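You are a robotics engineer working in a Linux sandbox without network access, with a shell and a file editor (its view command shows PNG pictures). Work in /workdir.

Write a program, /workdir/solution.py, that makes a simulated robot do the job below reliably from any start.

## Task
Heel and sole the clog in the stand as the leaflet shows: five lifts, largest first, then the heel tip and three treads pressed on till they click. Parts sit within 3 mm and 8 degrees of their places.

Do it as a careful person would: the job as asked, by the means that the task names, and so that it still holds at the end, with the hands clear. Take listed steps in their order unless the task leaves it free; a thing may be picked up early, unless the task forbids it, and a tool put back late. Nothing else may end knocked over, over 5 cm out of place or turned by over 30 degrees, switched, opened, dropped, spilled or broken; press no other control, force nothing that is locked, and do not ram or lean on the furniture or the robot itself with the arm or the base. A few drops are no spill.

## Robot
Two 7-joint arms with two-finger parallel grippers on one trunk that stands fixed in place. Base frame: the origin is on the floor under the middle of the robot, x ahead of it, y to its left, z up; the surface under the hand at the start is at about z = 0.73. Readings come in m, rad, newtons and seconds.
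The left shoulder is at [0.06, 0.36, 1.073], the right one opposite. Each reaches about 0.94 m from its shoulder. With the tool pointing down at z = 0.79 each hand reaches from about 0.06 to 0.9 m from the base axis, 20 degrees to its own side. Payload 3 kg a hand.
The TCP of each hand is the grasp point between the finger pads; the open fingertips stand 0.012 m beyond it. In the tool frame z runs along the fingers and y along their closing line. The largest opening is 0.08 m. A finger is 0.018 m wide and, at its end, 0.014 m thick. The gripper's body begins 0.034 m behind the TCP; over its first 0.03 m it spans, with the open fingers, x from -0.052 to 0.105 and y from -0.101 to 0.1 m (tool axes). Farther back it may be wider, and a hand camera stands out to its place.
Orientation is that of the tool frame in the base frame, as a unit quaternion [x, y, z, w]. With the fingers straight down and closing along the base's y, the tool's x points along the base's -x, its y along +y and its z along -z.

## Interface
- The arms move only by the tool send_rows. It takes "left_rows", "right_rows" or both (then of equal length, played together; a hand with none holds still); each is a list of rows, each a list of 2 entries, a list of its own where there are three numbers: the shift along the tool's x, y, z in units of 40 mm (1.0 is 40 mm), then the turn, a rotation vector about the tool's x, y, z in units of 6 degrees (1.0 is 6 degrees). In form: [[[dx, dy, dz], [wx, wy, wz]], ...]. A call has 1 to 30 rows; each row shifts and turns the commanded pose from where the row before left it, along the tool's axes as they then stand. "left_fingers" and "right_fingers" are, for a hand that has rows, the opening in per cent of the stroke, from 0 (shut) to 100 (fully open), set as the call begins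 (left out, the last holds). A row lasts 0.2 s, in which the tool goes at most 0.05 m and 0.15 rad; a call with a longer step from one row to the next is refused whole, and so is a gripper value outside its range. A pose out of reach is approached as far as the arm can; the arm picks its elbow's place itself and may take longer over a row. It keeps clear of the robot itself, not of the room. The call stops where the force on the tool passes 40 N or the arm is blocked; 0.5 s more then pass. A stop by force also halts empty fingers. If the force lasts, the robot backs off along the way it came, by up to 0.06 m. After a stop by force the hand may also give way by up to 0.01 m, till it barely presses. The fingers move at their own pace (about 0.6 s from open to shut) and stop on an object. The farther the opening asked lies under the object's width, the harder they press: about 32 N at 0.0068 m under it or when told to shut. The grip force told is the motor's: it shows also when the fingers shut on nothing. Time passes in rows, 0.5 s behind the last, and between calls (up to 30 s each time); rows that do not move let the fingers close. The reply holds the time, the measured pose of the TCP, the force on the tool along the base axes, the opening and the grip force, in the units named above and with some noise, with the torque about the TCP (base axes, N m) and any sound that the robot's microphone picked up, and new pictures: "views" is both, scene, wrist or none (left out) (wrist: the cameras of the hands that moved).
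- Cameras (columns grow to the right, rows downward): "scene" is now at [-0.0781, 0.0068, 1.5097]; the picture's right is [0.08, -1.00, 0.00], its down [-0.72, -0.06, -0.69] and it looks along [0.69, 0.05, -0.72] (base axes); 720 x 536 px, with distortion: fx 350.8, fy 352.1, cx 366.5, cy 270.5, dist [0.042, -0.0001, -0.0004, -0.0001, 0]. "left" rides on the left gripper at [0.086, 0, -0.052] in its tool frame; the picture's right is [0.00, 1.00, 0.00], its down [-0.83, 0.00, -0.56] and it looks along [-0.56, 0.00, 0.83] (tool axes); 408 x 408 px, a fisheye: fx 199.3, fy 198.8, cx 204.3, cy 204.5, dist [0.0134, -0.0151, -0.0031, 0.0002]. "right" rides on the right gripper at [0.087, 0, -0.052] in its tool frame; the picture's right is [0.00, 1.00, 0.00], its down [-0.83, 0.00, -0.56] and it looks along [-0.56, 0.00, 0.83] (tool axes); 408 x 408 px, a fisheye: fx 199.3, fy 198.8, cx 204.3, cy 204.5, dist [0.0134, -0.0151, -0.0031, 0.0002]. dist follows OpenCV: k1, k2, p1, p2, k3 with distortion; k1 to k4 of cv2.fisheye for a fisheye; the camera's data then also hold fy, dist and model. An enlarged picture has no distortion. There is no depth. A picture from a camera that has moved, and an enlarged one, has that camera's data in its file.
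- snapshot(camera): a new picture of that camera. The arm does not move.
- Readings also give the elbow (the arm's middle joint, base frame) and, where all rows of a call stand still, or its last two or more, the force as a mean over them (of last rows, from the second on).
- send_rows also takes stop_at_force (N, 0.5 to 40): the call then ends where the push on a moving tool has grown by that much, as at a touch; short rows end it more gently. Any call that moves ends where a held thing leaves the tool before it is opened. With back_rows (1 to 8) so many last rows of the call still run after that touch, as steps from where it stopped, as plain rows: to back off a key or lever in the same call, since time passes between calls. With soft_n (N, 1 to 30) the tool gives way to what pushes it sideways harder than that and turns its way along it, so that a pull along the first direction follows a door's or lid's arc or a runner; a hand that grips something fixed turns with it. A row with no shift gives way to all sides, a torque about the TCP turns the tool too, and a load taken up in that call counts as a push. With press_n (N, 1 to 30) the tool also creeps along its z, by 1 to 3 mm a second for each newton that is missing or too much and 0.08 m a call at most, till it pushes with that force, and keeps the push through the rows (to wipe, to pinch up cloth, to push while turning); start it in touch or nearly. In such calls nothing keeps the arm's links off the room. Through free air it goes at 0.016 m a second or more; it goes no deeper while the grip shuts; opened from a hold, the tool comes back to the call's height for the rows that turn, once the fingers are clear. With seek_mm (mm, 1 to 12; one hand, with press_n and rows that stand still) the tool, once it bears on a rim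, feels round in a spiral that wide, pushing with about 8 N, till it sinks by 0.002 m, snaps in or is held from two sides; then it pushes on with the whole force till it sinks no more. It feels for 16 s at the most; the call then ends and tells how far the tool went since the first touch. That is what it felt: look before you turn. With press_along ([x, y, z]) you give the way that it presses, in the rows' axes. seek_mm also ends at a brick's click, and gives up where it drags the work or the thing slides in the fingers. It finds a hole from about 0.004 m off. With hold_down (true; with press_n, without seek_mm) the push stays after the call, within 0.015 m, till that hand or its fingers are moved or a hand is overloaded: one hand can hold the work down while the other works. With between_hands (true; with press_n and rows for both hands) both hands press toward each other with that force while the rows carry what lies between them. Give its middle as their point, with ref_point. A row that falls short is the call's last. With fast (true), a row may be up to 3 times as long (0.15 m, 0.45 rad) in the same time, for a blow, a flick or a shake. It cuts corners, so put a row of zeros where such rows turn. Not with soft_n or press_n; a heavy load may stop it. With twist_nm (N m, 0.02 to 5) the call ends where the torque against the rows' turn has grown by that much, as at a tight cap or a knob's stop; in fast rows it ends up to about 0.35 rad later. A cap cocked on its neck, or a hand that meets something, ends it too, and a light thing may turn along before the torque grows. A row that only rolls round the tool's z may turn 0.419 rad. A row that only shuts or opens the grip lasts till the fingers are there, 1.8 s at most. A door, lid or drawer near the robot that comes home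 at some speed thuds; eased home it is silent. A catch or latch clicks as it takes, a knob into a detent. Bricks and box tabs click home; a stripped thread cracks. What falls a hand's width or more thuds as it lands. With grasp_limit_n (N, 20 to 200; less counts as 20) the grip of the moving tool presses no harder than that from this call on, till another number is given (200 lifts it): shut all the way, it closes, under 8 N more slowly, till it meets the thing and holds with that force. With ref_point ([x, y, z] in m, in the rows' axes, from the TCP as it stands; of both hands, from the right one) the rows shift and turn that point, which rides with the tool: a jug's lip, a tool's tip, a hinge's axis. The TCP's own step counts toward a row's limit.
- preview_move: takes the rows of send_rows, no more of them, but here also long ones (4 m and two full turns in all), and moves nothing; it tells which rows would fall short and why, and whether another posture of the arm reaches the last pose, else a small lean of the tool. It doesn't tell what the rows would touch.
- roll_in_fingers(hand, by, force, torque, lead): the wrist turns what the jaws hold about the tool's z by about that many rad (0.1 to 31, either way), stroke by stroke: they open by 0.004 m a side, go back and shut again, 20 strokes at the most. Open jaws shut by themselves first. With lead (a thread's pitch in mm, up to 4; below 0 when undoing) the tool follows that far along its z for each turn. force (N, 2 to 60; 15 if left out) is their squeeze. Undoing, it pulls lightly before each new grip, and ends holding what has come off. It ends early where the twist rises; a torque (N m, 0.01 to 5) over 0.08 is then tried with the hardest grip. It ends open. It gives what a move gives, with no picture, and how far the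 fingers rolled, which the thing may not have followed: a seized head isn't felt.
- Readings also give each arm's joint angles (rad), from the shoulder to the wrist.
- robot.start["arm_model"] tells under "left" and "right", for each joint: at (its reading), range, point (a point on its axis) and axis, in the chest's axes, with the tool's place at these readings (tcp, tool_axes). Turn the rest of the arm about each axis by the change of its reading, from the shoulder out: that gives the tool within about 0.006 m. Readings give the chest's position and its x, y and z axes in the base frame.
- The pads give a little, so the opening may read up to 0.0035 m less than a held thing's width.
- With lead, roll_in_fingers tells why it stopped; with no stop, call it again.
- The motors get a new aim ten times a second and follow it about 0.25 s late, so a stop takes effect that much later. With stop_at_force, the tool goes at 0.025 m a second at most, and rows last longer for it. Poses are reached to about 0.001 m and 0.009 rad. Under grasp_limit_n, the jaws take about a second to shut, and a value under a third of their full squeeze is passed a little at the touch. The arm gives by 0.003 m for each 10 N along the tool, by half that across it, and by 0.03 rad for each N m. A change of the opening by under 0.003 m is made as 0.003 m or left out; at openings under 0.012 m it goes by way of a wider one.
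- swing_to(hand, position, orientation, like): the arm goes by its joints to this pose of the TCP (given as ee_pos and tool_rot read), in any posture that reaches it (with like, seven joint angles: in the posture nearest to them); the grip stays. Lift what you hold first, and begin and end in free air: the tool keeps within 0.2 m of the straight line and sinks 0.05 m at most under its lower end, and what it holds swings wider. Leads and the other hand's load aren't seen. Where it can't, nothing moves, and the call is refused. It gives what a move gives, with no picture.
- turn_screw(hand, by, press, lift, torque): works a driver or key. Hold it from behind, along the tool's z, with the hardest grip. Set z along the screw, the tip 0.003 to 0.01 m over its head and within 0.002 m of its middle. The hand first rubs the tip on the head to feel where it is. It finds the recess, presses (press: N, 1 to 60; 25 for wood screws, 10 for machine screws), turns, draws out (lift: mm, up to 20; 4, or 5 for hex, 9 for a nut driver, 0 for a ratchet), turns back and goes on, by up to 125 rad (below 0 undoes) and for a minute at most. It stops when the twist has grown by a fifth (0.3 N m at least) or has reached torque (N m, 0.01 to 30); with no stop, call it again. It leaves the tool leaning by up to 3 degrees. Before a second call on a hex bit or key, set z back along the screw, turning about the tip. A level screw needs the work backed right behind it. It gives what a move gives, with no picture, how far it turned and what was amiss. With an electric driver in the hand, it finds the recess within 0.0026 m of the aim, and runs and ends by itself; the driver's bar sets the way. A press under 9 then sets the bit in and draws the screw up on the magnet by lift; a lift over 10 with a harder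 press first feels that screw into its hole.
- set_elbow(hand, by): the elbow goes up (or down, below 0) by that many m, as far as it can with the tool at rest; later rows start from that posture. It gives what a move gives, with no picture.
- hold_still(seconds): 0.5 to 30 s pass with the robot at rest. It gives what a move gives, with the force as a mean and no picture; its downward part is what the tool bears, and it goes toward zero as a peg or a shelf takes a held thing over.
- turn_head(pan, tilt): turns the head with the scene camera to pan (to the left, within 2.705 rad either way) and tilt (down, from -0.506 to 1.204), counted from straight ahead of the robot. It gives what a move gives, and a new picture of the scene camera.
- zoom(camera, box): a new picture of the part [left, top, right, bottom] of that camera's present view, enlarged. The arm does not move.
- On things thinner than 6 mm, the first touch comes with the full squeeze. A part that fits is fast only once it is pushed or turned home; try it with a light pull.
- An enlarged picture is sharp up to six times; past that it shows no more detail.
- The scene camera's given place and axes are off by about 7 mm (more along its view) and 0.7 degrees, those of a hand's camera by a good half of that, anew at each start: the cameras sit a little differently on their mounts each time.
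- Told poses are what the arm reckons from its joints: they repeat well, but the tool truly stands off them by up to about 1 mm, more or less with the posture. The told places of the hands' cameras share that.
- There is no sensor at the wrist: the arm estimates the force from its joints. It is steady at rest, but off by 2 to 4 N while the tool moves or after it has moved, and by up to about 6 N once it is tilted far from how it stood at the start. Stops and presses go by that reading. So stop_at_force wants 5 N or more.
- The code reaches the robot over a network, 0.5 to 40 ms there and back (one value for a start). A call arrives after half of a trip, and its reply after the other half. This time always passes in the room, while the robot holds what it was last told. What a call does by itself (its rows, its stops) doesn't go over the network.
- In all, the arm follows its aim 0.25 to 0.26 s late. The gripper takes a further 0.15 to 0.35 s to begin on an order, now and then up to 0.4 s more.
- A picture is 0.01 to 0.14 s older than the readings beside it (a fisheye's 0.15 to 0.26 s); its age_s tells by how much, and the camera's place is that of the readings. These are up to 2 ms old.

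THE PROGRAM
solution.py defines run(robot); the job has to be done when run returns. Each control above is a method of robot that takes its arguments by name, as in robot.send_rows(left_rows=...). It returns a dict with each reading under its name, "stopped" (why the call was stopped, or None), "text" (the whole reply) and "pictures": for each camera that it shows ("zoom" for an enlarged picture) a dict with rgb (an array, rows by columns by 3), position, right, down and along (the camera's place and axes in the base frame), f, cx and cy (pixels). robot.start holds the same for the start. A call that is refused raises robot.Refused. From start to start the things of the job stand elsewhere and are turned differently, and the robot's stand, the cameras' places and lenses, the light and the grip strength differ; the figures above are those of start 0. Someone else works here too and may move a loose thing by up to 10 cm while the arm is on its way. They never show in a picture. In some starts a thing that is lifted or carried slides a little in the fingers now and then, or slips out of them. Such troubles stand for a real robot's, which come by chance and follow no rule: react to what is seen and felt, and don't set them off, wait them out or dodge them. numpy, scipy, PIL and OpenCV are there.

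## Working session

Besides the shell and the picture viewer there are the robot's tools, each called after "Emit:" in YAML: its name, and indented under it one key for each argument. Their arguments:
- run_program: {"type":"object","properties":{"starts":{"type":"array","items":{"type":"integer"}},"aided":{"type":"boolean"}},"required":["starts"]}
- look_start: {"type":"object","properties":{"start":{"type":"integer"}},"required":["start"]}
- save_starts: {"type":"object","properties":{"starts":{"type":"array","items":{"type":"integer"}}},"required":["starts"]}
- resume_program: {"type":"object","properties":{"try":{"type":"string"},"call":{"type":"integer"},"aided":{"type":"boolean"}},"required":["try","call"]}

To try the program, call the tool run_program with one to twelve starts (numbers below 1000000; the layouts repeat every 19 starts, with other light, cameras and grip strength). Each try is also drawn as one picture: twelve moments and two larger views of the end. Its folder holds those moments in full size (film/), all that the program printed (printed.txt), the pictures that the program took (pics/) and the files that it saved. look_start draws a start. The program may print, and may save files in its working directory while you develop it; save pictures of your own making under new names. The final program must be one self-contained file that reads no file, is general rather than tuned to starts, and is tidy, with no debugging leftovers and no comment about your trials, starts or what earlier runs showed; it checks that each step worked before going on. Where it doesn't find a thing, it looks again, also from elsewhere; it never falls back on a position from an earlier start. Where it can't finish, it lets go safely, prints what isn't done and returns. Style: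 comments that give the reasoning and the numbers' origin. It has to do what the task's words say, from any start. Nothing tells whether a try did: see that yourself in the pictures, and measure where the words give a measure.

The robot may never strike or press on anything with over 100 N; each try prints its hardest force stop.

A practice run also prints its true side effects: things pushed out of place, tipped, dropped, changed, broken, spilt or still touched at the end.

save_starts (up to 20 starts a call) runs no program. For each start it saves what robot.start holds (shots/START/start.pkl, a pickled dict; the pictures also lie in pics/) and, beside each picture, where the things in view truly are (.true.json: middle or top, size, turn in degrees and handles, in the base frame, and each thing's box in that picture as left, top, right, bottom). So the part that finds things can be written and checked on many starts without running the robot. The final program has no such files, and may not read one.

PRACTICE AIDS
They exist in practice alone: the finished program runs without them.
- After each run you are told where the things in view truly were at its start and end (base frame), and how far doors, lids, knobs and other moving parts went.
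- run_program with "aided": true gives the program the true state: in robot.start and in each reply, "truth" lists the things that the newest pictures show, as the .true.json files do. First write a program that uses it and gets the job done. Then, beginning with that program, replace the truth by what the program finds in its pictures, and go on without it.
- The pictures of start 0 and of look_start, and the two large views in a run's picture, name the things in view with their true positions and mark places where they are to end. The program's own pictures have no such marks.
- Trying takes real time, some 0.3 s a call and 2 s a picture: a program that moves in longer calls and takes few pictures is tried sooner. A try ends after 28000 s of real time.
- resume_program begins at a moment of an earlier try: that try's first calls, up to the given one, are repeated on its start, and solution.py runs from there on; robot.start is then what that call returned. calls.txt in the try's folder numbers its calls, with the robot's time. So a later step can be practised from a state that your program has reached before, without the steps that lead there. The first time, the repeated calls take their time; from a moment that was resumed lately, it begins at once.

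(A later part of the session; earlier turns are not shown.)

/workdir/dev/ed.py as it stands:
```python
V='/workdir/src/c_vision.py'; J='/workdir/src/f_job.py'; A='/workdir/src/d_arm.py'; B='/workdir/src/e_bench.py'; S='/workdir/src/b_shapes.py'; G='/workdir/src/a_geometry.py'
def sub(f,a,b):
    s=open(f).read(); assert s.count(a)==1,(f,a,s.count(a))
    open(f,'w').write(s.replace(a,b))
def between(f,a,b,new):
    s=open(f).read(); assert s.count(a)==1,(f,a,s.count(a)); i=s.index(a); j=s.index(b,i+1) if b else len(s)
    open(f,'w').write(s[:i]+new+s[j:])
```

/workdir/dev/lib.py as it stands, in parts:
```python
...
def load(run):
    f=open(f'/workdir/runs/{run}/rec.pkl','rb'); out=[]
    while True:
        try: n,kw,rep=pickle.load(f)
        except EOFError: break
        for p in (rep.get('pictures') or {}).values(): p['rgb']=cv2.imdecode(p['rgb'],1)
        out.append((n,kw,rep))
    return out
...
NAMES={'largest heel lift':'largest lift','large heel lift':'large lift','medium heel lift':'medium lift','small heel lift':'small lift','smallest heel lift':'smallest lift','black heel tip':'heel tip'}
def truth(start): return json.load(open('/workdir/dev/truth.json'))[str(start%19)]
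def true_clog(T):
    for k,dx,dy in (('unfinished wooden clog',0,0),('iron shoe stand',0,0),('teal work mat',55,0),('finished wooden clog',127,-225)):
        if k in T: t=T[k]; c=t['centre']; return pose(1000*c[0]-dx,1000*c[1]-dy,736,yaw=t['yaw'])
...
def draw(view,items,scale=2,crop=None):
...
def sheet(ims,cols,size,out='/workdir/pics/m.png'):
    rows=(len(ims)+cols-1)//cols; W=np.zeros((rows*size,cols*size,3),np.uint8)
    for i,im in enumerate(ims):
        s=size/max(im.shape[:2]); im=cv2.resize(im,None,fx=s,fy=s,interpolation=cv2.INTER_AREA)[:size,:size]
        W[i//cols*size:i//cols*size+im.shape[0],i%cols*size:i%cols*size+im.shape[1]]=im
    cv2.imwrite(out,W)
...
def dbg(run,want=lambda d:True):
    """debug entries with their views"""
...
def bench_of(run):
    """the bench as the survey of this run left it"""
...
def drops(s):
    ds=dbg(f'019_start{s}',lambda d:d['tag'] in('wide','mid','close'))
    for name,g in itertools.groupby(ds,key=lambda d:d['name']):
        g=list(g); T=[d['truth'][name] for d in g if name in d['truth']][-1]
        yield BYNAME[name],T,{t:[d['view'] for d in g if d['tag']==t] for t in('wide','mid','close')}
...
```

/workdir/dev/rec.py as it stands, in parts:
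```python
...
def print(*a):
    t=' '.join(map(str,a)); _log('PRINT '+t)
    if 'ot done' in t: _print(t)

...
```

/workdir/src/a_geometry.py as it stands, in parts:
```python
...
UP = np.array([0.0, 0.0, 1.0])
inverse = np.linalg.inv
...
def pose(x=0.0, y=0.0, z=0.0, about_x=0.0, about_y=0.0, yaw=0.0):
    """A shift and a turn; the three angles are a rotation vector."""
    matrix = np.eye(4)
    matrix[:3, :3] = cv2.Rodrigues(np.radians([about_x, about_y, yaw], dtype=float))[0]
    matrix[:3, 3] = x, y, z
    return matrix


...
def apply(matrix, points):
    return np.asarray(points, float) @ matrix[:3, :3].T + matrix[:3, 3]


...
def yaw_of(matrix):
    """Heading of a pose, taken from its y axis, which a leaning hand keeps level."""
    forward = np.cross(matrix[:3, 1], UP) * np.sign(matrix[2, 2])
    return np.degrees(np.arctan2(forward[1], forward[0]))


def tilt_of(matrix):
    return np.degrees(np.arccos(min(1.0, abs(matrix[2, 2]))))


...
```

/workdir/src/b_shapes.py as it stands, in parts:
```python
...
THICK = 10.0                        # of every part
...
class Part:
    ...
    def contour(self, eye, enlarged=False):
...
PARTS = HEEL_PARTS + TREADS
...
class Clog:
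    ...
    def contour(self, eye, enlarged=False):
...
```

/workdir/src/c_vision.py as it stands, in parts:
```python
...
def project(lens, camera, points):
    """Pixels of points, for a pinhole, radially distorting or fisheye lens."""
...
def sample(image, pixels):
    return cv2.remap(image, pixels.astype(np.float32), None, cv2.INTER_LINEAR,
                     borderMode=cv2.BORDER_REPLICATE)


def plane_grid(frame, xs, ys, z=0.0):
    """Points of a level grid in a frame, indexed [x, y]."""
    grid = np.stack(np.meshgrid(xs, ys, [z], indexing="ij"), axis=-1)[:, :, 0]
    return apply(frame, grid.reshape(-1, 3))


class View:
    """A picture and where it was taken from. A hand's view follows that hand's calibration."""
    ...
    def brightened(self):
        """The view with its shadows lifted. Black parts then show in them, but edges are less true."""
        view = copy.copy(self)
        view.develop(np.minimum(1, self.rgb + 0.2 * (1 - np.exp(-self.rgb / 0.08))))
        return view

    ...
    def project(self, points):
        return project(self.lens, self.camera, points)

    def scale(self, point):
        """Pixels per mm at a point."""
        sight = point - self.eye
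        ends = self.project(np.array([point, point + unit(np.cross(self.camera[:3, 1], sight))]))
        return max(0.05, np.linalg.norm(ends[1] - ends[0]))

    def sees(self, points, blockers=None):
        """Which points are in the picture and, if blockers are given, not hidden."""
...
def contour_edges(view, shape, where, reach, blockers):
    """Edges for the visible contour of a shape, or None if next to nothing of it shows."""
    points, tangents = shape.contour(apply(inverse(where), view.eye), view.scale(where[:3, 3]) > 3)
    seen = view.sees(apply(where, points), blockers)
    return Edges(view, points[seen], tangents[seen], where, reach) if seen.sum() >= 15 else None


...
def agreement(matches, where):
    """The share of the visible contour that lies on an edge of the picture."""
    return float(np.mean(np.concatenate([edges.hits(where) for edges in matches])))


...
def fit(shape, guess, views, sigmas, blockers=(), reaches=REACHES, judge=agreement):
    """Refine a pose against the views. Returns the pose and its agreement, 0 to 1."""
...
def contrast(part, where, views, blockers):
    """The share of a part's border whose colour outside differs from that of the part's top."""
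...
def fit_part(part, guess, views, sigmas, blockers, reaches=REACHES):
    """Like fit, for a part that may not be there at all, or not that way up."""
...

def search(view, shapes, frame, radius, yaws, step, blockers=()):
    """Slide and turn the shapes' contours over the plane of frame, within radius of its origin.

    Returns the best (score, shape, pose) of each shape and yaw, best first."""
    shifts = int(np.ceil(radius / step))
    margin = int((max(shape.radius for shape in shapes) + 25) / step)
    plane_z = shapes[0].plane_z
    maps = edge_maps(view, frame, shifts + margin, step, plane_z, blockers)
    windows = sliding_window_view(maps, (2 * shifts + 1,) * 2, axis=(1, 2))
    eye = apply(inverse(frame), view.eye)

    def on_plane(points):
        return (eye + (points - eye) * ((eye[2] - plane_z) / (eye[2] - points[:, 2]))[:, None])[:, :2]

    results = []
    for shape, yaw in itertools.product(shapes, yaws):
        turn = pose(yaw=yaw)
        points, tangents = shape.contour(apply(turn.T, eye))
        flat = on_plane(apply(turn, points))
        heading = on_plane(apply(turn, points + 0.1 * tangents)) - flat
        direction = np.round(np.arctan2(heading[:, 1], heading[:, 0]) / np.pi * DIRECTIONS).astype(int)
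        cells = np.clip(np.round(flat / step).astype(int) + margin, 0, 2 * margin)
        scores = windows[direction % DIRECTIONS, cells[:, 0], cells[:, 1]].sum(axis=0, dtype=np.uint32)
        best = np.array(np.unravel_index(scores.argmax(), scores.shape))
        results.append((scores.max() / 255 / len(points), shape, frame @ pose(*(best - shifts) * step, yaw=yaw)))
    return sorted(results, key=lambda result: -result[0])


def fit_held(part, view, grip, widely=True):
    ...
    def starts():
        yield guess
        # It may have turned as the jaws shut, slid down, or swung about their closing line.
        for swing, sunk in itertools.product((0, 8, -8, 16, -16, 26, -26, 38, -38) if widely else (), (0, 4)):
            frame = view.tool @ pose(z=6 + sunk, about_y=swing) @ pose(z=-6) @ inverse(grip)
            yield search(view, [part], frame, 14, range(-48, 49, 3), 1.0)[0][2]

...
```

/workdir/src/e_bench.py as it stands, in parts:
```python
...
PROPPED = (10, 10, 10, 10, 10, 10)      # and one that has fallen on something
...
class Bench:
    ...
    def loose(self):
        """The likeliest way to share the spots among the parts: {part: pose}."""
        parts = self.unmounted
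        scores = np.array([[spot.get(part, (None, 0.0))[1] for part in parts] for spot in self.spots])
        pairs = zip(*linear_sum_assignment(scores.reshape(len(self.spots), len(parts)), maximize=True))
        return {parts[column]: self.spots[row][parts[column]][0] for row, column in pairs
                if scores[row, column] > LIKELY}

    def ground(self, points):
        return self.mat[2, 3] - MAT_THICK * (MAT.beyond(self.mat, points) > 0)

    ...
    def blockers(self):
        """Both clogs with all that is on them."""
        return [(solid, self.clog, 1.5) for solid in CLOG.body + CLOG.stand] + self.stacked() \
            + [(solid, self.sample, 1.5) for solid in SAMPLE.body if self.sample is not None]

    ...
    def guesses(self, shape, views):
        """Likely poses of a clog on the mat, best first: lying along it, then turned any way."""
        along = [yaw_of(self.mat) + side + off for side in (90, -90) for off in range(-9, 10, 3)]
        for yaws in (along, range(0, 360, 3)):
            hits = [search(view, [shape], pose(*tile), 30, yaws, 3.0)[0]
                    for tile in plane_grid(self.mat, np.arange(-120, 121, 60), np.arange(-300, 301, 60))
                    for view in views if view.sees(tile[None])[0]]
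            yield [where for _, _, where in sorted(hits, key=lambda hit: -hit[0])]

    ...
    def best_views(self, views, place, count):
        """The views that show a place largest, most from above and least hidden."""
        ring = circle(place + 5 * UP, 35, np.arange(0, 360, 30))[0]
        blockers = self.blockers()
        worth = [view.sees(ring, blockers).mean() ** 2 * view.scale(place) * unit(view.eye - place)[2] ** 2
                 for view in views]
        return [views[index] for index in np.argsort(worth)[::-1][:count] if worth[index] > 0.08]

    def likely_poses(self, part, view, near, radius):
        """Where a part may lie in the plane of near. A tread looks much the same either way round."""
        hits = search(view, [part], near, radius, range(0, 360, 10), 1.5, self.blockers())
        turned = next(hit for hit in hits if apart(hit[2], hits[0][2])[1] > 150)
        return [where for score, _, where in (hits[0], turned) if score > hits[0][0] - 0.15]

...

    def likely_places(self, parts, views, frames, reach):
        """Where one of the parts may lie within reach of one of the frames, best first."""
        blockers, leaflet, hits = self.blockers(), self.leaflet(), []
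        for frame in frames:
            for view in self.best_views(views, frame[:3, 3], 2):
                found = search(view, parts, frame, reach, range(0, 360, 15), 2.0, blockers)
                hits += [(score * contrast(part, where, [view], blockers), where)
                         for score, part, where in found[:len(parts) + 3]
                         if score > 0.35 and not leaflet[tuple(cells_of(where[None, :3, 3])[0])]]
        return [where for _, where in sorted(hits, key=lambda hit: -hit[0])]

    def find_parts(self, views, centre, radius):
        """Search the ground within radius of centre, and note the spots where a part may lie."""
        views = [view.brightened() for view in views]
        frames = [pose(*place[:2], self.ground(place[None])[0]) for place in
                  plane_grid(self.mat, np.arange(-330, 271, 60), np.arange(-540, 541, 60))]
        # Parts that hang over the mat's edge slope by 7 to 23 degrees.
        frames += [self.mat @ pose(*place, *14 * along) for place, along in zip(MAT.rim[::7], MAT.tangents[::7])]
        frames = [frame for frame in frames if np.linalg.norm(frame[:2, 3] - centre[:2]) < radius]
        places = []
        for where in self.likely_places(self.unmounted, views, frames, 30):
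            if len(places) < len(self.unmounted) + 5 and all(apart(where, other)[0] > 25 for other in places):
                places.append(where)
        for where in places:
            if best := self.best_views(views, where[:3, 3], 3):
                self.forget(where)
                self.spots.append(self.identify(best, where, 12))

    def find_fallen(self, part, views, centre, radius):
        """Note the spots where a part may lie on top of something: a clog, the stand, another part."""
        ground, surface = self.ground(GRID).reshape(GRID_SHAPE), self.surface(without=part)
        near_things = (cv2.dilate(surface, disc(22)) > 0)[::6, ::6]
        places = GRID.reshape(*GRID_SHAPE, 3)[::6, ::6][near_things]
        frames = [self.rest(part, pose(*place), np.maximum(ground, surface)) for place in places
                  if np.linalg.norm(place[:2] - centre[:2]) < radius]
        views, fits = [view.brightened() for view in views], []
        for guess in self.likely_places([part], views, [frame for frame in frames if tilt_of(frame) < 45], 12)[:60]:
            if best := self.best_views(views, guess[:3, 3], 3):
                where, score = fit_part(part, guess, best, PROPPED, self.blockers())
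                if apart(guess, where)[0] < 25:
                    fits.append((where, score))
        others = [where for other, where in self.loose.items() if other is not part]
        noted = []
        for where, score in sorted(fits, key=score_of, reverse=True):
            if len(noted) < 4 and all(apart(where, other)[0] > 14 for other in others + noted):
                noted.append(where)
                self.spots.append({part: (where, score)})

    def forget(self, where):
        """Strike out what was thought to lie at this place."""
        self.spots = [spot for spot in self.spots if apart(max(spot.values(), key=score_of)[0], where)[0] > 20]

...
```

View /workdir/pics/m.png

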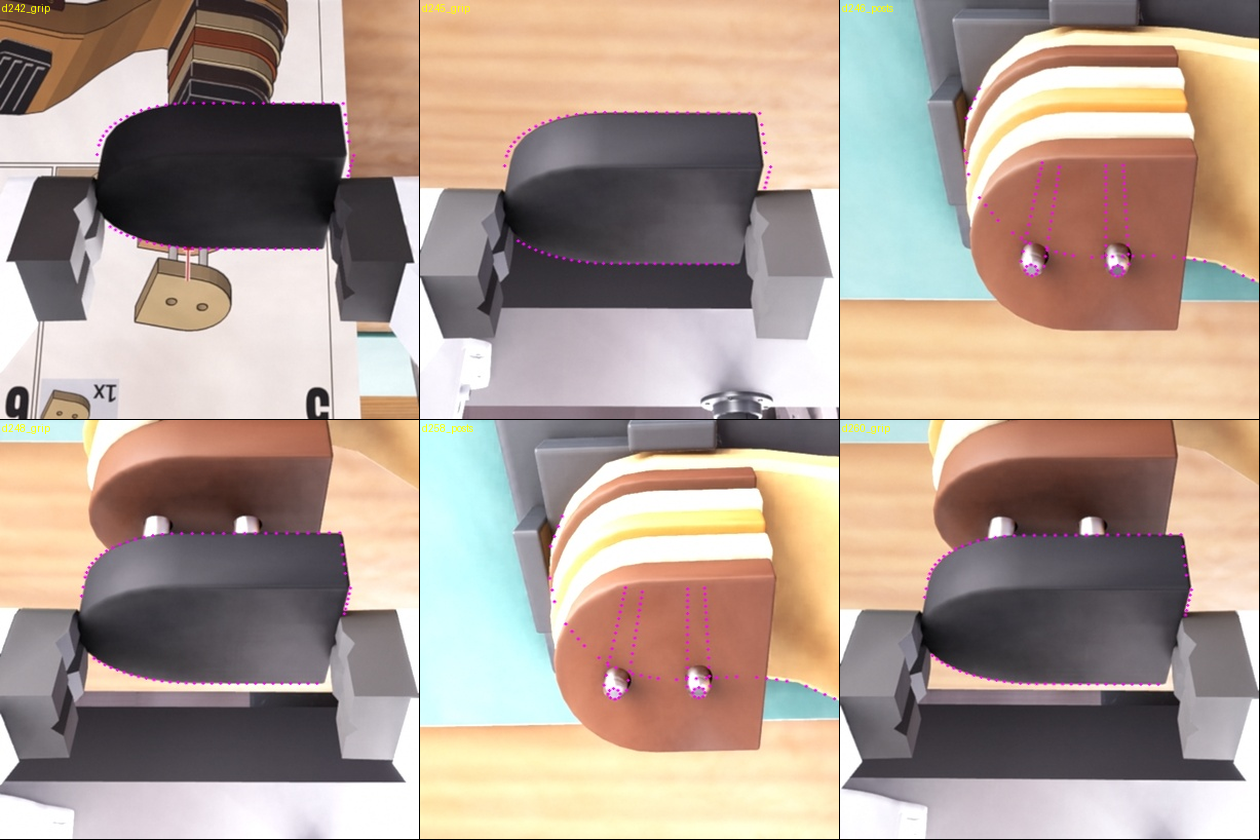

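```bash
cd /workdir && export OMP_NUM_THREADS=1 && cat dev/x2.py && cat > dev/t40.py <<'E'
import sys; sys.path.insert(0,'/workdir/dev')
from lib import *
for s in (0,4,9,12,16):
    c=true_clog(truth(s))
    for p,T,v in drops(s):
        print(s,p.name,apply(inverse(c),1000*np.array(T['centre'])).round(),T.get('tilt'),{k:len(x) for k,x in v.items()})
E
python dev/t40.py; grep -h "truth" runs/02[0-5]*/log.txt | grep -v "tilt [0-9]$\|tilt 1[0-9]$\|tilt None" | sort | uniq -c | sort -k1 -n | tail -20
```

```text
# ---- dev: the fingers are opened over the stand, to practise the recovery
_mount=Cobbler.mount; _dropped=set(); _DROP=['toe plate','ball tread','front tread','heel tip','large lift','smallest lift']
def _m(k,part,seek):
    b,arm=k.bench,k.arm
    if part.name in _DROP and part.name not in _dropped:
        _dropped.add(part.name)
        rng=np.random.default_rng(int(b.clog[0,3]*7+abs(b.clog[1,3])*13)+PARTS.index(part))
        x=rng.uniform(-150,-30) if part in HEEL_PARTS else rng.uniform(-20,140); y=rng.uniform(-60,60)
        at=apply(b.clog,[x,y,0]); goal=arm.aim.copy(); goal[:2,3]=at[:2]
        if not arm.reaches(goal): goal=hand_down(*at[:2],TRAVEL_Z,180)
        d=unit((goal-arm.aim)[:3,3]*[1,1,0]); speed=rng.choice([0.1,15,30])
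        k.travel(pose(*-1.5*speed*d)@goal)
        arm.send(arm.rows_through([pose(*1.5*speed*d)@goal],speed+.01,7.5)+[STILL]*6,arm.opening+5); arm.aim=arm.tool
        raise Trouble('TEST DROP')
    return _mount(k,part,seek)
Cobbler.mount=_m
def _w(k):
    for k.arm in k.arms: k.park()
    for part in TREADS+HEEL_PARTS:
        try: k.fit_on(part)
        except Trouble as t:
            print(part.name,'GIVEN UP',t)
            if k.grip is not None: k.set_down(part)
            if part in HEEL_PARTS: break
    k.park()
Cobbler.work=_w
0 front tread [-42.  15.  62.] 37 {'wide': 4, 'mid': 4, 'close': 4}
0 medium lift [-150.  -31.   12.] 167 {'wide': 4, 'mid': 4, 'close': 4}
0 ball tread [ -42. -105.    2.] 6 {'wide': 4, 'mid': 4, 'close': 4}
0 smallest lift [-86. 103.   5.] 0 {'wide': 4, 'mid': 4, 'close': 4}
0 toe plate [112.  -3.  97.] 12 {'wide': 4, 'mid': 4, 'close': 4}
0 heel tip [-59.  96.  13.] 159 {'wide': 4, 'mid': 4, 'close': 4}
4 largest lift [-145.  -64.    9.] 18 {'wide': 4, 'mid': 4, 'close': 4}
4 front tread [123. -63.   9.] 18 {'wide': 4, 'mid': 4, 'close': 4}
4 medium lift [-190.  -31.    5.] 180 {'wide': 4, 'mid': 4, 'close': 4}
4 ball tread [68. 79.  5.] 180 {'wide': 4, 'mid': 4, 'close': 4}
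4 smallest lift [-41.  77.   5.] 180 {'wide': 4, 'mid': 4, 'close': 4}
4 toe plate [  31. -104.   -1.] 0 {'wide': 4, 'mid': 4, 'close': 4}
4 heel tip [-84. -93.   3.] 171 {'wide': 4, 'mid': 4, 'close': 4}
9 largest lift [-98.  95.   5.] 180 {'wide': 4, 'mid': 4, 'close': 4}
9 front tread [125. -90.   3.] 172 {'wide': 4, 'mid': 4, 'close': 4}
9 medium lift [-156.    4.   11.] 10 {'wide': 4, 'mid': 4, 'close': 4}
9 ball tread [109.  95.   5.] 180 {'wide': 4, 'mid': 4, 'close': 4}
9 smallest lift [-173.  139.    5.] 180 {'wide': 4, 'mid': 4, 'close': 4}
9 toe plate [ 97. -78.   4.] 11 {'wide': 4, 'mid': 4, 'close': 4}
9 heel tip [-51. -20.  55.] 31 {'wide': 4, 'mid': 4, 'close': 4}
12 largest lift [-51.  12.  57.] 27 {'wide': 4, 'mid': 4, 'close': 4}
12 front tread [ 42.   9. 100.] 0 {'wide': 4, 'mid': 4, 'close': 4}
12 medium lift [-74.  97.   5.] 180 {'wide': 4, 'mid': 4, 'close': 4}
12 ball tread [ 57. -90.   3.] 172 {'wide': 4, 'mid': 4, 'close': 4}
12 smallest lift [-157.   28.    5.] 0 {'wide': 4, 'mid': 4, 'close': 4}
12 toe plate [17. 79.  5.] 180 {'wide': 4, 'mid': 4, 'close': 4}
16 largest lift [-267.   77.   29.] 90 {'wide': 4, 'mid': 4, 'close': 4}
16 front tread [26. 84.  5.] 180 {'wide': 4, 'mid': 4, 'close': 4}
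16 medium lift [-100.  -97.    2.] 7 {'wide': 4, 'mid': 4, 'close': 4}
16 ball tread [-52. -17.  51.] 27 {'wide': 4, 'mid': 4, 'close': 4}
16 smallest lift [-183.  -65.    5.] 180 {'wide': 4, 'mid': 4, 'close': 4}
16 toe plate [34. 65. 15.] 0 {'wide': 4, 'mid': 4, 'close': 4}
16 heel tip [ -73. -111.    8.] 151 {'wide': 4, 'mid': 4, 'close': 4}
      1       truth [ 451. -225.  735.] rel [ 155. -124.   -2.] tilt 180
      1       truth [ 480. -267.  739.] rel [247. -96.   3.] tilt 173
      1       truth [582. 116. 753.] rel [-130.  -44.   12.] tilt 35
      1       truth [609. 117. 741.] rel [-187.   34.    5.] tilt 180
      1       truth [627. 157. 741.] rel [-178.    3.    5.] tilt 180
      1       truth [644.  20. 797.] rel [-40.  18.  61.] tilt 39
      1       truth [694. 256. 747.] rel [-227.   19.   10.] tilt 167
      1       truth [702. -62. 799.] rel [-59. -23.  62.] tilt 94
      2       truth [ 497. -330.  740.] rel [358. -77.   3.] tilt 23
      2       truth [ 497. -330.  740.] rel [358. -79.   3.] tilt 23
      2       truth [ 653. -181.  741.] rel [110.  78.   4.] tilt 180
      3       truth [ 653. -181.  741.] rel [110.  78.   5.] tilt 180
     14       truth [705. -66. 800.] rel [-55. -20.  63.] tilt 97
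     23       truth [ 653. -181.  741.] rel [111.  78.   5.] tilt 180
```

```bash
cd /workdir && export OMP_NUM_THREADS=1 && grep -l "tilt 94" runs/*/log.txt; cat >> dev/lib.py <<'E'
def views_of(run,a,b,arms,name='snapshot'):
    """the views of calls a..b, with the last truth seen"""
    f=open(f'/workdir/runs/{run}/rec.pkl','rb'); out=[]; T={}
    for i in range(b+1):
        try: n,kw,rep=pickle.load(f)
        except EOFError: break
        if 'left_ee_pos' in rep:
            for x in arms.values(): x.reading=rep
        if i>=a:
            for t in rep.get('truth') or []: T[NAMES.get(t['name'],t['name'])]=t
            if n==name:
                p=list(rep['pictures'].values())[0]; p['rgb']=cv2.imdecode(p['rgb'],1); v=View(p,arms[kw['camera']]); v.i=i; out.append(v)
    return out,T
E
f=$(grep -l "tilt 94" runs/*/log.txt | head -1); grep -B6 -A3 "tilt 94" $f | cut -c1-150; grep -n "snapshot" $(dirname $f)/calls.txt | awk '{print $1}' | tr '\n' ' '; echo; grep snapshot runs/023_start26/calls.txt | awk '{print $1}' | tr '\n' ' ' | cut -c1-200
```

```text
runs/023_start26/log.txt
      truth [705. -66. 800.] rel [-55. -20.  63.] tilt 97
[609] plan heel tip ('left', 'cost', 49, 'yaw', 55, 'tilt', 0, 78, -8, ([ 7. , -1.2, 14.5]))
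[613] last heel tip (([ 0.13,  2.45, -0.59, -0.34,  4.  ,  0.08]), 0.54)
PRINT heel tip: the fingers shut on nothing; trying again
[618] locate heel tip 
[632] inspect heel tip {'heel tip': (0.75), 'ball tread': (0.43), 'front tread': (0.33)}
      truth [702. -62. 799.] rel [-59. -23.  62.] tilt 94
[647] plan heel tip ('left', 'cost', 49, 'yaw', 125, 'tilt', 0, 78, -8, ([ 7. ,  1.2, 14.5]))
[651] last heel tip (([-4.22,  3.76, -0.21,  0.28, -0.54,  0.31]), 0.19)
PRINT heel tip: it has moved; trying again
5:5 7:7 9:9 12:12 14:14 18:18 20:20 22:22 25:25 27:27 265:265 267:267 269:269 272:272 274:274 276:276 278:278 281:281 283:283 287:287 289:289 291:291 294:294 296:296 313:313 315:315 317:317 320:320 331:331 333:333 335:335 338:338 350:350 353:353 355:355 359:359 372:372 375:375 377:377 381:381 392:392 395:395 397:397 401:401 416:416 419:419 421:421 425:425 442:442 445:445 447:447 451:451 473:473 476:476 478:478 482:482 504:504 507:507 509:509 513:513 539:539 542:542 544:544 548:548 578:578 581:581 583:583 587:587 621:621 624:624 626:626 630:630 
5 7 9 12 14 18 20 22 25 27 265 267 269 272 274 276 278 281 283 287 289 291 294 296 313 315 317 320 331 333 335 338 350 353 355 359 372 375 377 381 392 395 397 401 416 419 421 425 442 445 447 451 473 4
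```

```bash
cd /workdir && export OMP_NUM_THREADS=1 && cat > dev/t41.py <<'E'
import sys; sys.path.insert(0,'/workdir/dev')
from lib import *
b,arms,_,_=bench_of('023_start26')
vs,T=views_of('023_start26',262,273,arms); c=1000*np.array(T['heel tip']['centre']); print(T['heel tip'])
ims=[]
def crop(v,c,r=45):
    u=v.project(c[None])[0].round().astype(int); im=np.pad(v.lens['rgb'][:,:,::-1],((r,r),(r,r),(0,0)))
    return cv2.resize(im[u[1]:u[1]+2*r,u[0]:u[0]+2*r],None,fx=4,fy=4,interpolation=cv2.INTER_CUBIC)
for v in vs: ims.append(crop(v,c)); print(v.eye-c, v.scale(c))
for p,t,v in drops(16):
    if p.name=='largest lift':
        c=1000*np.array(t['centre']); print(t)
        for w in v['wide']: ims.append(crop(w,c)); print(w.eye-c,w.scale(c))
sheet(ims,4,300)
E
python dev/t41.py
```

```text
{'name': 'black heel tip', 'centre': [0.705, -0.066, 0.8], 'size': [0.045, 0.038, 0.01], 'yaw': 162.0, 'tilt': 97, 'foot_top_z': [0.776, 0.823]}
[-134.53  -18.43  209.36] 0.7989366074367092
[ -45.63 -104.91  209.25] 0.8392835292048839
[ 40.33 -15.05 209.07] 0.9613159043376714
[-52.45  69.68 209.26] 0.8859180843675167
{'name': 'largest heel lift', 'centre': [0.652, 0.247, 0.765], 'size': [0.055, 0.058, 0.01], 'yaw': 53.0, 'tilt': 90, 'foot_top_z': [0.736, 0.794]}
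[-149.57 -145.77  233.49] 0.6394195566668409
[ -70.59 -232.49  233.81] 0.5951868226475053
[  21.21 -155.13  234.15] 0.7215996639001224
[-59.43 -64.41 233.83] 0.889484895445707
```

View /workdir/pics/m.png

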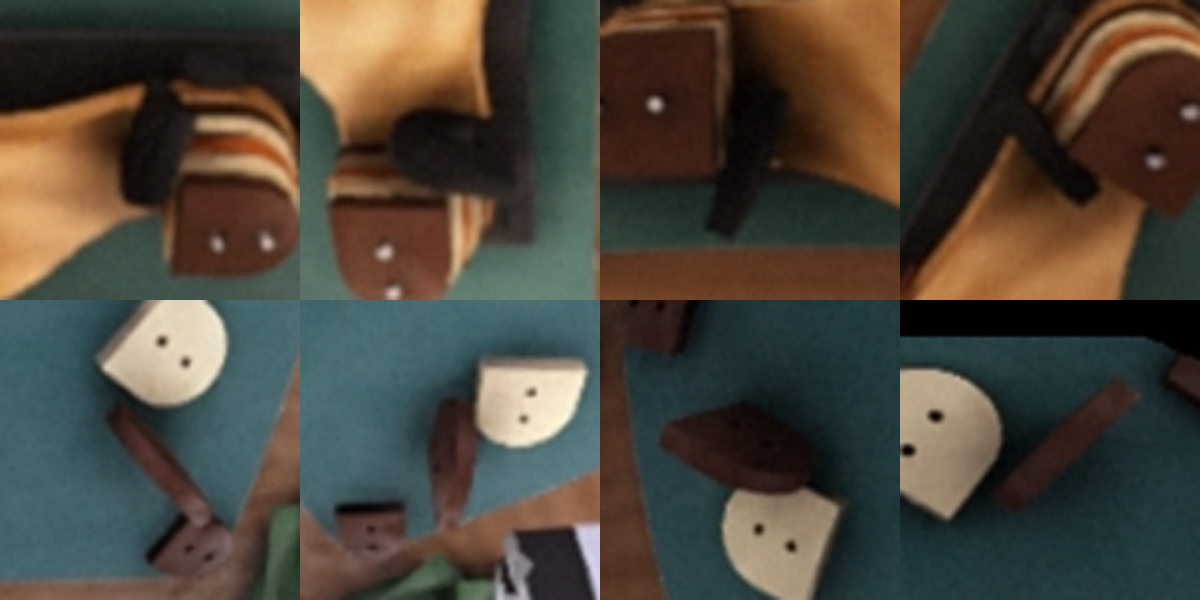

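```bash
cd /workdir && export OMP_NUM_THREADS=1 && cat > dev/t42.py <<'E'
import sys; sys.path.insert(0,'/workdir/dev')
from lib import *
def hue(part,where,view):
    pts=apply(where,np.r_[0.8*part.rim,0.55*part.rim]+5*UP); ok=view.sees(pts,())
    if ok.sum()<10: return None
    lab=np.median(sample(view.lab,view.project(pts[ok])[None])[0],axis=0); return np.r_[lab[1:]/(lab[0]+16),lab[0]]
for run in ('023_start26','025_start41','025_start42','025_start47','025_start53'):
    b,arms,wide,_=bench_of(run); ds=dbg(run,lambda d:d['tag'] in('grip',))
    print(run)
    for p,w in sorted(b.loose.items(),key=lambda x:PARTS.index(x[0])):
        g=[hue(p,d['where'],d['view']) for d in ds if d['part'] is p]
        if not g: continue
        W=np.array([h for v in wide if (h:=hue(p,w,v)) is not None]); Wb=np.array([h for v in wide if (h:=hue(p,w,v.brightened())) is not None])
        g=np.array(g)
        print('  %-14s'%p.name,g[0],'held dev',np.linalg.norm(g[:,:2]-g[0,:2],axis=1).max().round(2),'wide',np.median(W,axis=0),np.linalg.norm(W[:,:2]-g[0,:2],axis=1).max().round(2),'br',np.median(Wb,axis=0))
E
python dev/t42.py
```

```text
023_start26
  largest lift   [ 0.25  0.24 47.41] held dev 0.02 wide [ 0.35  0.36 18.71] 0.2 br [ 0.23  0.28 37.88]
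  large lift     [ 0.    0.22 75.04] held dev 0.02 wide [ 0.01  0.23 71.13] 0.09 br [ 0.01  0.18 89.46]
  medium lift    [ 0.42  0.7  52.37] held dev 0.01 wide [ 0.5   0.72 46.33] 0.15 br [ 0.34  0.58 64.89]
  small lift     [-0.03  0.09 89.23] held dev 0.14 wide [ 0.04  0.27 65.52] 0.33 br [ 0.02  0.21 84.1 ]
  smallest lift  [ 0.16  0.16 42.36] held dev 0.3 wide [ 0.33  0.33 17.  ] 0.28 br [ 0.22  0.26 35.84]
  heel tip       [ 0.09  0.05 25.12] held dev 0.0 wide [0.04 0.03 4.34] 0.07 br [ 0.07  0.06 16.31]
025_start41
  largest lift   [ 0.28  0.23 44.33] held dev 0.02 wide [ 0.32  0.28 34.37] 0.23 br [ 0.21  0.19 54.12]
  large lift     [ 0.01  0.16 81.75] held dev 0.06 wide [-0.01  0.11 90.38] 0.09 br [-0.    0.01 99.76]
  medium lift    [ 0.41  0.7  58.63] held dev 0.03 wide [ 0.25  0.61 70.  ] 0.3 br [ 0.08  0.47 84.67]
  small lift     [ 0.01  0.11 85.61] held dev 0.07 wide [ 0.04  0.22 73.3 ] 0.32 br [ 0.02  0.16 90.9 ]
  smallest lift  [ 0.26  0.22 51.44] held dev 0.18 wide [ 0.27  0.25 40.39] 0.13 br [ 0.18  0.18 60.11]
  heel tip       [ 0.07 -0.07 13.66] held dev 0.01 wide [ 0.05 -0.05 17.75] 0.09 br [ 0.04 -0.04 36.68]
  toe plate      [-0.02  0.38 83.19] held dev 0.33 wide [ 0.14  0.62 57.51] 0.39 br [ 0.08  0.49 76.15]
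  ball tread     [ 0.06 -0.08 21.6 ] held dev 0.03 wide [ 0.07 -0.03 16.14] 0.2 br [ 0.05 -0.03 35.66]
  front tread    [ 0.32  0.38 40.84] held dev 0.12 wide [ 0.4   0.53 34.73] 0.19 br [ 0.25  0.39 54.16]
025_start42
  largest lift   [ 0.32  0.27 31.69] held dev 0.05 wide [ 0.29  0.25 38.62] 0.23 br [ 0.2   0.18 58.58]
  large lift     [ 0.02  0.16 80.83] held dev 0.04 wide [ 0.    0.13 89.44] 0.13 br [-0.    0.03 99.72]
  medium lift    [ 0.41  0.57 57.98] held dev 0.19 wide [ 0.3   0.65 66.79] 0.2 br [ 0.13  0.49 82.38]
  small lift     [ 0.04  0.2  79.57] held dev 0.03 wide [ 0.01  0.11 85.6 ] 0.12 br [-0.    0.04 98.61]
  smallest lift  [ 0.24  0.19 27.66] held dev 0.25 wide [ 0.22  0.17 31.76] 0.17 br [ 0.16  0.12 51.72]
  heel tip       [ 0.06 -0.04 11.25] held dev 0.02 wide [ 0.05 -0.03 12.13] 0.44 br [ 0.06 -0.03 30.52]
  toe plate      [ 0.11  0.51 64.51] held dev 0.07 wide [ 0.18  0.64 56.98] 0.2 br [ 0.1   0.52 75.58]
  ball tread     [ 0.04 -0.05  4.78] held dev 0.03 wide [ 0.06 -0.08  8.87] 0.05 br [ 0.05 -0.08 25.84]
  front tread    [ 0.31  0.35 34.98] held dev 0.22 wide [ 0.43  0.52 30.6 ] 0.22 br [ 0.27  0.39 50.04]
025_start47
  largest lift   [ 0.36  0.33 19.23] held dev 0.05 wide [ 0.32  0.31 23.51] 0.18 br [ 0.21  0.22 43.24]
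  large lift     [-0.01  0.14 89.05] held dev 0.06 wide [ 0.01  0.2  81.11] 0.1 br [-0.02  0.14 97.01]
  medium lift    [ 0.26  0.46 63.13] held dev 0.35 wide [ 0.42  0.71 56.58] 0.38 br [ 0.27  0.56 74.8 ]
  small lift     [ 0.01  0.21 69.9 ] held dev 0.0 wide [ 0.02  0.24 71.38] 0.06 br [ 0.01  0.19 89.45]
  smallest lift  [ 0.21  0.2  34.94] held dev 0.14 wide [ 0.28  0.27 19.05] 0.2 br [ 0.18  0.2  38.48]
  heel tip       [ 0.   -0.01 11.22] held dev 0.02 wide [ 0.03 -0.01  8.14] 0.49 br [ 0.04 -0.01 24.5 ]
  toe plate      [ 0.04  0.56 82.68] held dev 0.06 wide [ 0.2   0.67 39.89] 0.23 br [ 0.11  0.56 59.35]
  ball tread     [ 0.04 -0.05 15.39] held dev 0.04 wide [ 0.03 -0.03  5.19] 0.04 br [ 0.04 -0.04 18.55]
  front tread    [ 0.41  0.53 23.28] held dev 0.13 wide [ 0.36  0.49 26.18] 0.16 br [ 0.22  0.38 45.82]
025_start53
  largest lift   [0.36 0.26 7.6 ] held dev 0.05 wide [ 0.31  0.31 25.45] 0.21 br [ 0.2   0.21 45.41]
  large lift     [ 0.06  0.25 54.49] held dev 0.03 wide [ 0.01  0.21 74.99] 0.08 br [ 0.    0.17 93.09]
  medium lift    [ 0.58  0.7  30.97] held dev 0.07 wide [ 0.46  0.66 52.42] 0.49 br [ 0.32  0.52 70.81]
  small lift     [ 0.05  0.28 48.7 ] held dev 0.01 wide [ 0.02  0.22 75.14] 0.08 br [ 0.01  0.17 93.16]
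  smallest lift  [ 0.23  0.21 15.1 ] held dev 0.13 wide [ 0.27  0.27 23.5 ] 0.19 br [ 0.18  0.18 43.25]
  heel tip       [ 0.02 -0.    2.76] held dev 0.04 wide [0.04 0.01 5.45] 0.43 br [ 0.05  0.01 19.13]
  toe plate      [ 0.2   0.68 34.21] held dev 0.18 wide [ 0.22  0.67 37.86] 0.16 br [ 0.12  0.56 57.4 ]
  ball tread     [ 0.02 -0.01  2.19] held dev 0.03 wide [ 0.06 -0.01 10.09] 0.08 br [ 0.05 -0.01 27.59]
  front tread    [ 0.35  0.41 21.  ] held dev 0.1 wide [ 0.42  0.55 26.  ] 0.19 br [ 0.27  0.43 45.24]
```

```bash
cd /workdir && export OMP_NUM_THREADS=1 && cp -r src dev/src_025 && grep -n "search(" src/*.py dev/t*.py | grep -v "^dev" && python - <<'E'
import sys; sys.path.insert(0,'dev')
from ed import *
sub(V,'''def search(view, shapes, frame, radius, yaws, step, blockers=()):
    """Slide and turn the shapes' contours over the plane of frame, within radius of its origin.

    Returns the best (score, shape, pose) of each shape and yaw, best first."""''','''def spins(*yaws):
    """Turns about z, for a range of angles."""
    return [pose(yaw=yaw) for yaw in range(*yaws)]


def search(view, shapes, frame, radius, turns, step, blockers=()):
    """Slide the shapes' contours over the plane of frame, within radius of its origin.

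    Returns the best (score, shape, pose) of each shape and turn, best first."""''')
sub(V,'''    for shape, yaw in itertools.product(shapes, yaws):
        turn = pose(yaw=yaw)
        points, tangents = shape.contour(apply(turn.T, eye))''','''    for shape, turn in itertools.product(shapes, turns):
        points, tangents = shape.contour(apply(inverse(turn), eye))''')
sub(V,'''frame @ pose(*(best - shifts) * step, yaw=yaw)))''','''frame @ pose(*(best - shifts) * step) @ turn))''')
sub(V,'''search(view, [part], frame, 14, range(-48, 49, 3), 1.0)''','''search(view, [part], frame, 14, spins(-48, 49, 3), 1.0)''')
sub(B,'''        along = [yaw_of(self.mat) + side + off for side in (90, -90) for off in range(-9, 10, 3)]
        for yaws in (along, range(0, 360, 3)):
            hits = [search(view, [shape], pose(*tile), 30, yaws, 3.0)[0]''','''        along = [pose(yaw=yaw_of(self.mat) + side + off) for side in (90, -90) for off in range(-9, 10, 3)]
        for turns in (along, spins(0, 360, 3)):
            hits = [search(view, [shape], pose(*tile), 30, turns, 3.0)[0]''')
sub(B,'''search(view, [part], near, radius, range(0, 360, 10), 1.5''','''search(view, [part], near, radius, spins(0, 360, 10), 1.5''')
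sub(B,'''    def likely_places(self, parts, views, frames, reach):''','''    def likely_places(self, parts, views, frames, reach, turns):''')
sub(B,'''search(view, parts, frame, reach, range(0, 360, 15), 2.0, blockers)''','''search(view, parts, frame, reach, turns, 2.0, blockers)''')
sub(B,'''self.likely_places(self.unmounted, views, frames, 30)''','''self.likely_places(self.unmounted, views, frames, 30, spins(0, 360, 15))''')
sub(B,'''if tilt_of(frame) < 45], 12)[:60]''','''if tilt_of(frame) < 45], 12, spins(0, 360, 15))[:60]''')
E
cat > dev/t43.py <<'E'
import sys; sys.path.insert(0,'/workdir/dev')
from lib import *
ON_EDGE=[pose(z=THICK,yaw=h)@pose(about_y=t)@pose(z=-THICK/2,yaw=s) for t,end in((55,360),(72,360),(90,180)) for h in range(0,end,20) for s in range(0,360,20)]
def cases():
    b,arms,_,_=bench_of('023_start26'); b.mounted=PARTS[:5]
    for p in PARTS[:6]: b.forget(b.loose[p]) if p in b.loose else 0
    b,arms,_,_=bench_of('023_start26'); L=b.loose
    for p in PARTS[:6]: b.forget(L[p])
    b.mounted=PARTS[:5]
    for a,z in ((262,273),(310,321)):
        vs,T=views_of('023_start26',a,z,arms); yield b,PARTS[5],vs,T['heel tip'],np.array([658,-82,890.])
    b,arms,_,_=bench_of('019_start16')
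    for p,t,v in drops(16):
        if p.name=='largest lift':
            b.forget(b.loose[p]); yield b,p,v['wide'],t,np.mean([w.eye for w in v['wide']],axis=0)
if __name__=='__main__':
  for b,part,views,t,centre in cases():
    t0=time.time(); c=1000*np.array(t['centre']); views=[v.brightened() for v in views]
    frames=[pose(*p[:2],b.ground(p[None])[0]+14) for p in plane_grid(b.mat,np.arange(-330,271,60),np.arange(-540,541,60))]+[b.clog@pose(-50,0,55)]
    frames=[f for f in frames if np.linalg.norm(f[:2,3]-centre[:2])<190]
    G=b.likely_places([part],views,frames,30,ON_EDGE)
    print(part.name,len(frames),len(G),round(time.time()-t0),'s; true',c,t['tilt'])
    for i,g in enumerate(G[:40]):
        best=b.best_views(views,g[:3,3],4); m=apply(g,part.middle+5*UP)
        ray=best[0].eye-m; ray/=ray[2]
        w,s=max((fit_part(part,pose(*d*ray)@g,best,PROPPED,b.blockers()) for d in range(-12,13,4)),key=score_of)
        e=np.linalg.norm(apply(w,part.middle+5*UP)-c)
        if s>.3 or e<15: print('  ',i,(m-c).round(),'->',(apply(w,part.middle+5*UP)-c).round(1),'tilt',round(tilt_of(w)),'n',w[:3,2],round(s,2),len(best))
    print(round(time.time()-t0))
E
python dev/t43.py
```

```text
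src/c_vision.py:258:def search(view, shapes, frame, radius, yaws, step, blockers=()):
src/c_vision.py:311:            yield search(view, [part], frame, 14, range(-48, 49, 3), 1.0)[0][2]
src/e_bench.py:160:            hits = [search(view, [shape], pose(*tile), 30, yaws, 3.0)[0]
src/e_bench.py:198:        hits = search(view, [part], near, radius, range(0, 360, 10), 1.5, self.blockers())
src/e_bench.py:240:                found = search(view, parts, frame, reach, range(0, 360, 15), 2.0, blockers)
heel tip 33 148 20 s; true [705. -66. 800.] 97
   0 [ 59. -21. -39.] -> [ 57.  -13.  -24.3] tilt 83 n [0.99 0.01 0.11] 0.4 1
   1 [ 57.  -6. -39.] -> [ 55.3  -5.5 -16. ] tilt 89 n [ 1.   -0.05  0.02] 0.4 1
   3 [ 57. -11. -37.] -> [ 57.4  -9.2 -30. ] tilt 83 n [ 0.99 -0.02  0.12] 0.44 1
   4 [ 57.  -5. -37.] -> [54.6 -6.6 -3.1] tilt 88 n [ 1.   -0.03  0.04] 0.45 1
   5 [ 55. -23. -42.] -> [ 57.6 -26.3 -53.6] tilt 90 n [ 1.   -0.05  0.  ] 0.46 1
   6 [ 55. -26. -43.] -> [ 55.5 -25.7 -43.7] tilt 87 n [ 1.   -0.03 -0.06] 0.31 1
33
heel tip 33 158 20 s; true [705. -66. 800.] 97
   0 [ 1. -0.  4.] -> [ 3.4 -0.2 -8.8] tilt 62 n [0.26 0.85 0.46] 0.17 4
   1 [ 61.   2. -42.] -> [ 56.9   0.7 -52.7] tilt 88 n [ 1.   -0.03  0.04] 0.33 3
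   3 [ 0.  2. -0.] -> [ 0.8  2.6 -1.6] tilt 47 n [0.27 0.67 0.69] 0.18 4
   6 [ 61.   7. -41.] -> [ 57.6   0.6 -53.3] tilt 85 n [ 1.   -0.    0.08] 0.31 3
   7 [ 61.   3. -37.] -> [ 58.    0.5 -52.3] tilt 84 n [0.99 0.02 0.1 ] 0.38 3
33
largest lift 33 209 24 s; true [652. 247. 765.] 90
   6 [-2.  2. -5.] -> [  0.9   5.  -12.5] tilt 61 n [-0.85  0.23  0.48] 0.09 4
   22 [-3.  2. -4.] -> [-2.3  7.9 -8.6] tilt 52 n [-0.77  0.16  0.62] 0.07 4
38
```

```bash
cd /workdir && export OMP_NUM_THREADS=1 && cat > dev/t44.py <<'E'
import sys; sys.path.insert(0,'/workdir/dev')
from t43 import *
ims=[]; W=[]
for b,part,views,t,centre in cases():
    c=1000*np.array(t['centre']); views=[v.brightened() for v in views]; R=[]
    for h in range(0,180,15):
        for s in range(0,360,20):
            g=pose(*c,yaw=h)@pose(about_y=90)@pose(yaw=s)@pose(*-(part.middle+5*UP))
            m=[e for v in views if (e:=contour_edges(v,part,g,2.5,b.blockers()))]
            R.append((g,agreement(m,g) if m else 0))
    R=sorted(R,key=score_of)[-12:]
    F=sorted((fit(part,g,views,PROPPED,b.blockers()) for g,_ in R),key=score_of)
    for w,s in F[-3:]: print(part.name,(apply(w,part.middle+5*UP)-c).round(1),'n',w[:3,2],'x',w[:3,0],round(s,2),'contrast',round(contrast(part,w,views,b.blockers()),2),'fit_part',round(fit_part(part,w,views,PROPPED,b.blockers())[1],2),[round(fit(part,w,[v],[.01]*6,b.blockers(),(1.2,))[1],2) for v in views])
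    W.append(w)
    for v in views:
        u=(v.project(c[None])[0]*4).round().astype(int); im=np.pad(draw(v,[(part,w,(255,0,255))],4),((150,150),(150,150),(0,0)))
        ims.append(im[u[1]:u[1]+300,u[0]:u[0]+300])
pickle.dump(W,open('/tmp/edge_true.pkl','wb'))
sheet(ims,4,300)
E
python dev/t44.py
```

```text
heel tip [-0.1  1.8 -0.6] n [0.36 0.93 0.05] x [ 0.93 -0.36  0.01] 0.43 contrast 0.2 fit_part 0.07 [0.35, 0.6, 0.51, 0.15]
heel tip [ 1.   1.4 -1.5] n [0.37 0.93 0.02] x [-0.9   0.36 -0.24] 0.48 contrast 0.2 fit_part 0.08 [0.39, 0.67, 0.44, 0.27]
heel tip [-0.   0.2 -1.4] n [ 0.33  0.94 -0.1 ] x [-0.94  0.31 -0.14] 0.54 contrast 0.2 fit_part 0.09 [0.55, 0.61, 0.53, 0.43]
heel tip [0.7 0.8 0.7] n [-0.96  0.27  0.05] x [-0.26 -0.83 -0.49] 0.44 contrast 0.31 fit_part 0.07 [0.55, 0.21, 0.52, 0.56]
heel tip [ 0.7 -0.3 -3.9] n [-0.96  0.29  0.04] x [-0.11 -0.47  0.88] 0.45 contrast 0.3 fit_part 0.07 [0.58, 0.27, 0.49, 0.51]
heel tip [ 0.3  0.5 -1. ] n [ 0.31  0.94 -0.12] x [-0.94  0.28 -0.19] 0.68 contrast 0.33 fit_part 0.19 [0.56, 0.66, 0.71, 0.85]
largest lift [0.4 0.5 0.6] n [-0.8   0.6   0.01] x [0.6  0.8  0.01] 0.83 contrast 0.11 fit_part 0.09 [0.77, 0.72, 0.83, 0.99]
largest lift [0.4 0.5 0.6] n [-0.8   0.6   0.01] x [0.6  0.8  0.01] 0.83 contrast 0.11 fit_part 0.09 [0.77, 0.72, 0.83, 0.99]
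largest lift [0.4 0.6 0.5] n [-0.8   0.6   0.01] x [0.6  0.8  0.02] 0.83 contrast 0.11 fit_part 0.09 [0.77, 0.72, 0.83, 0.99]
```

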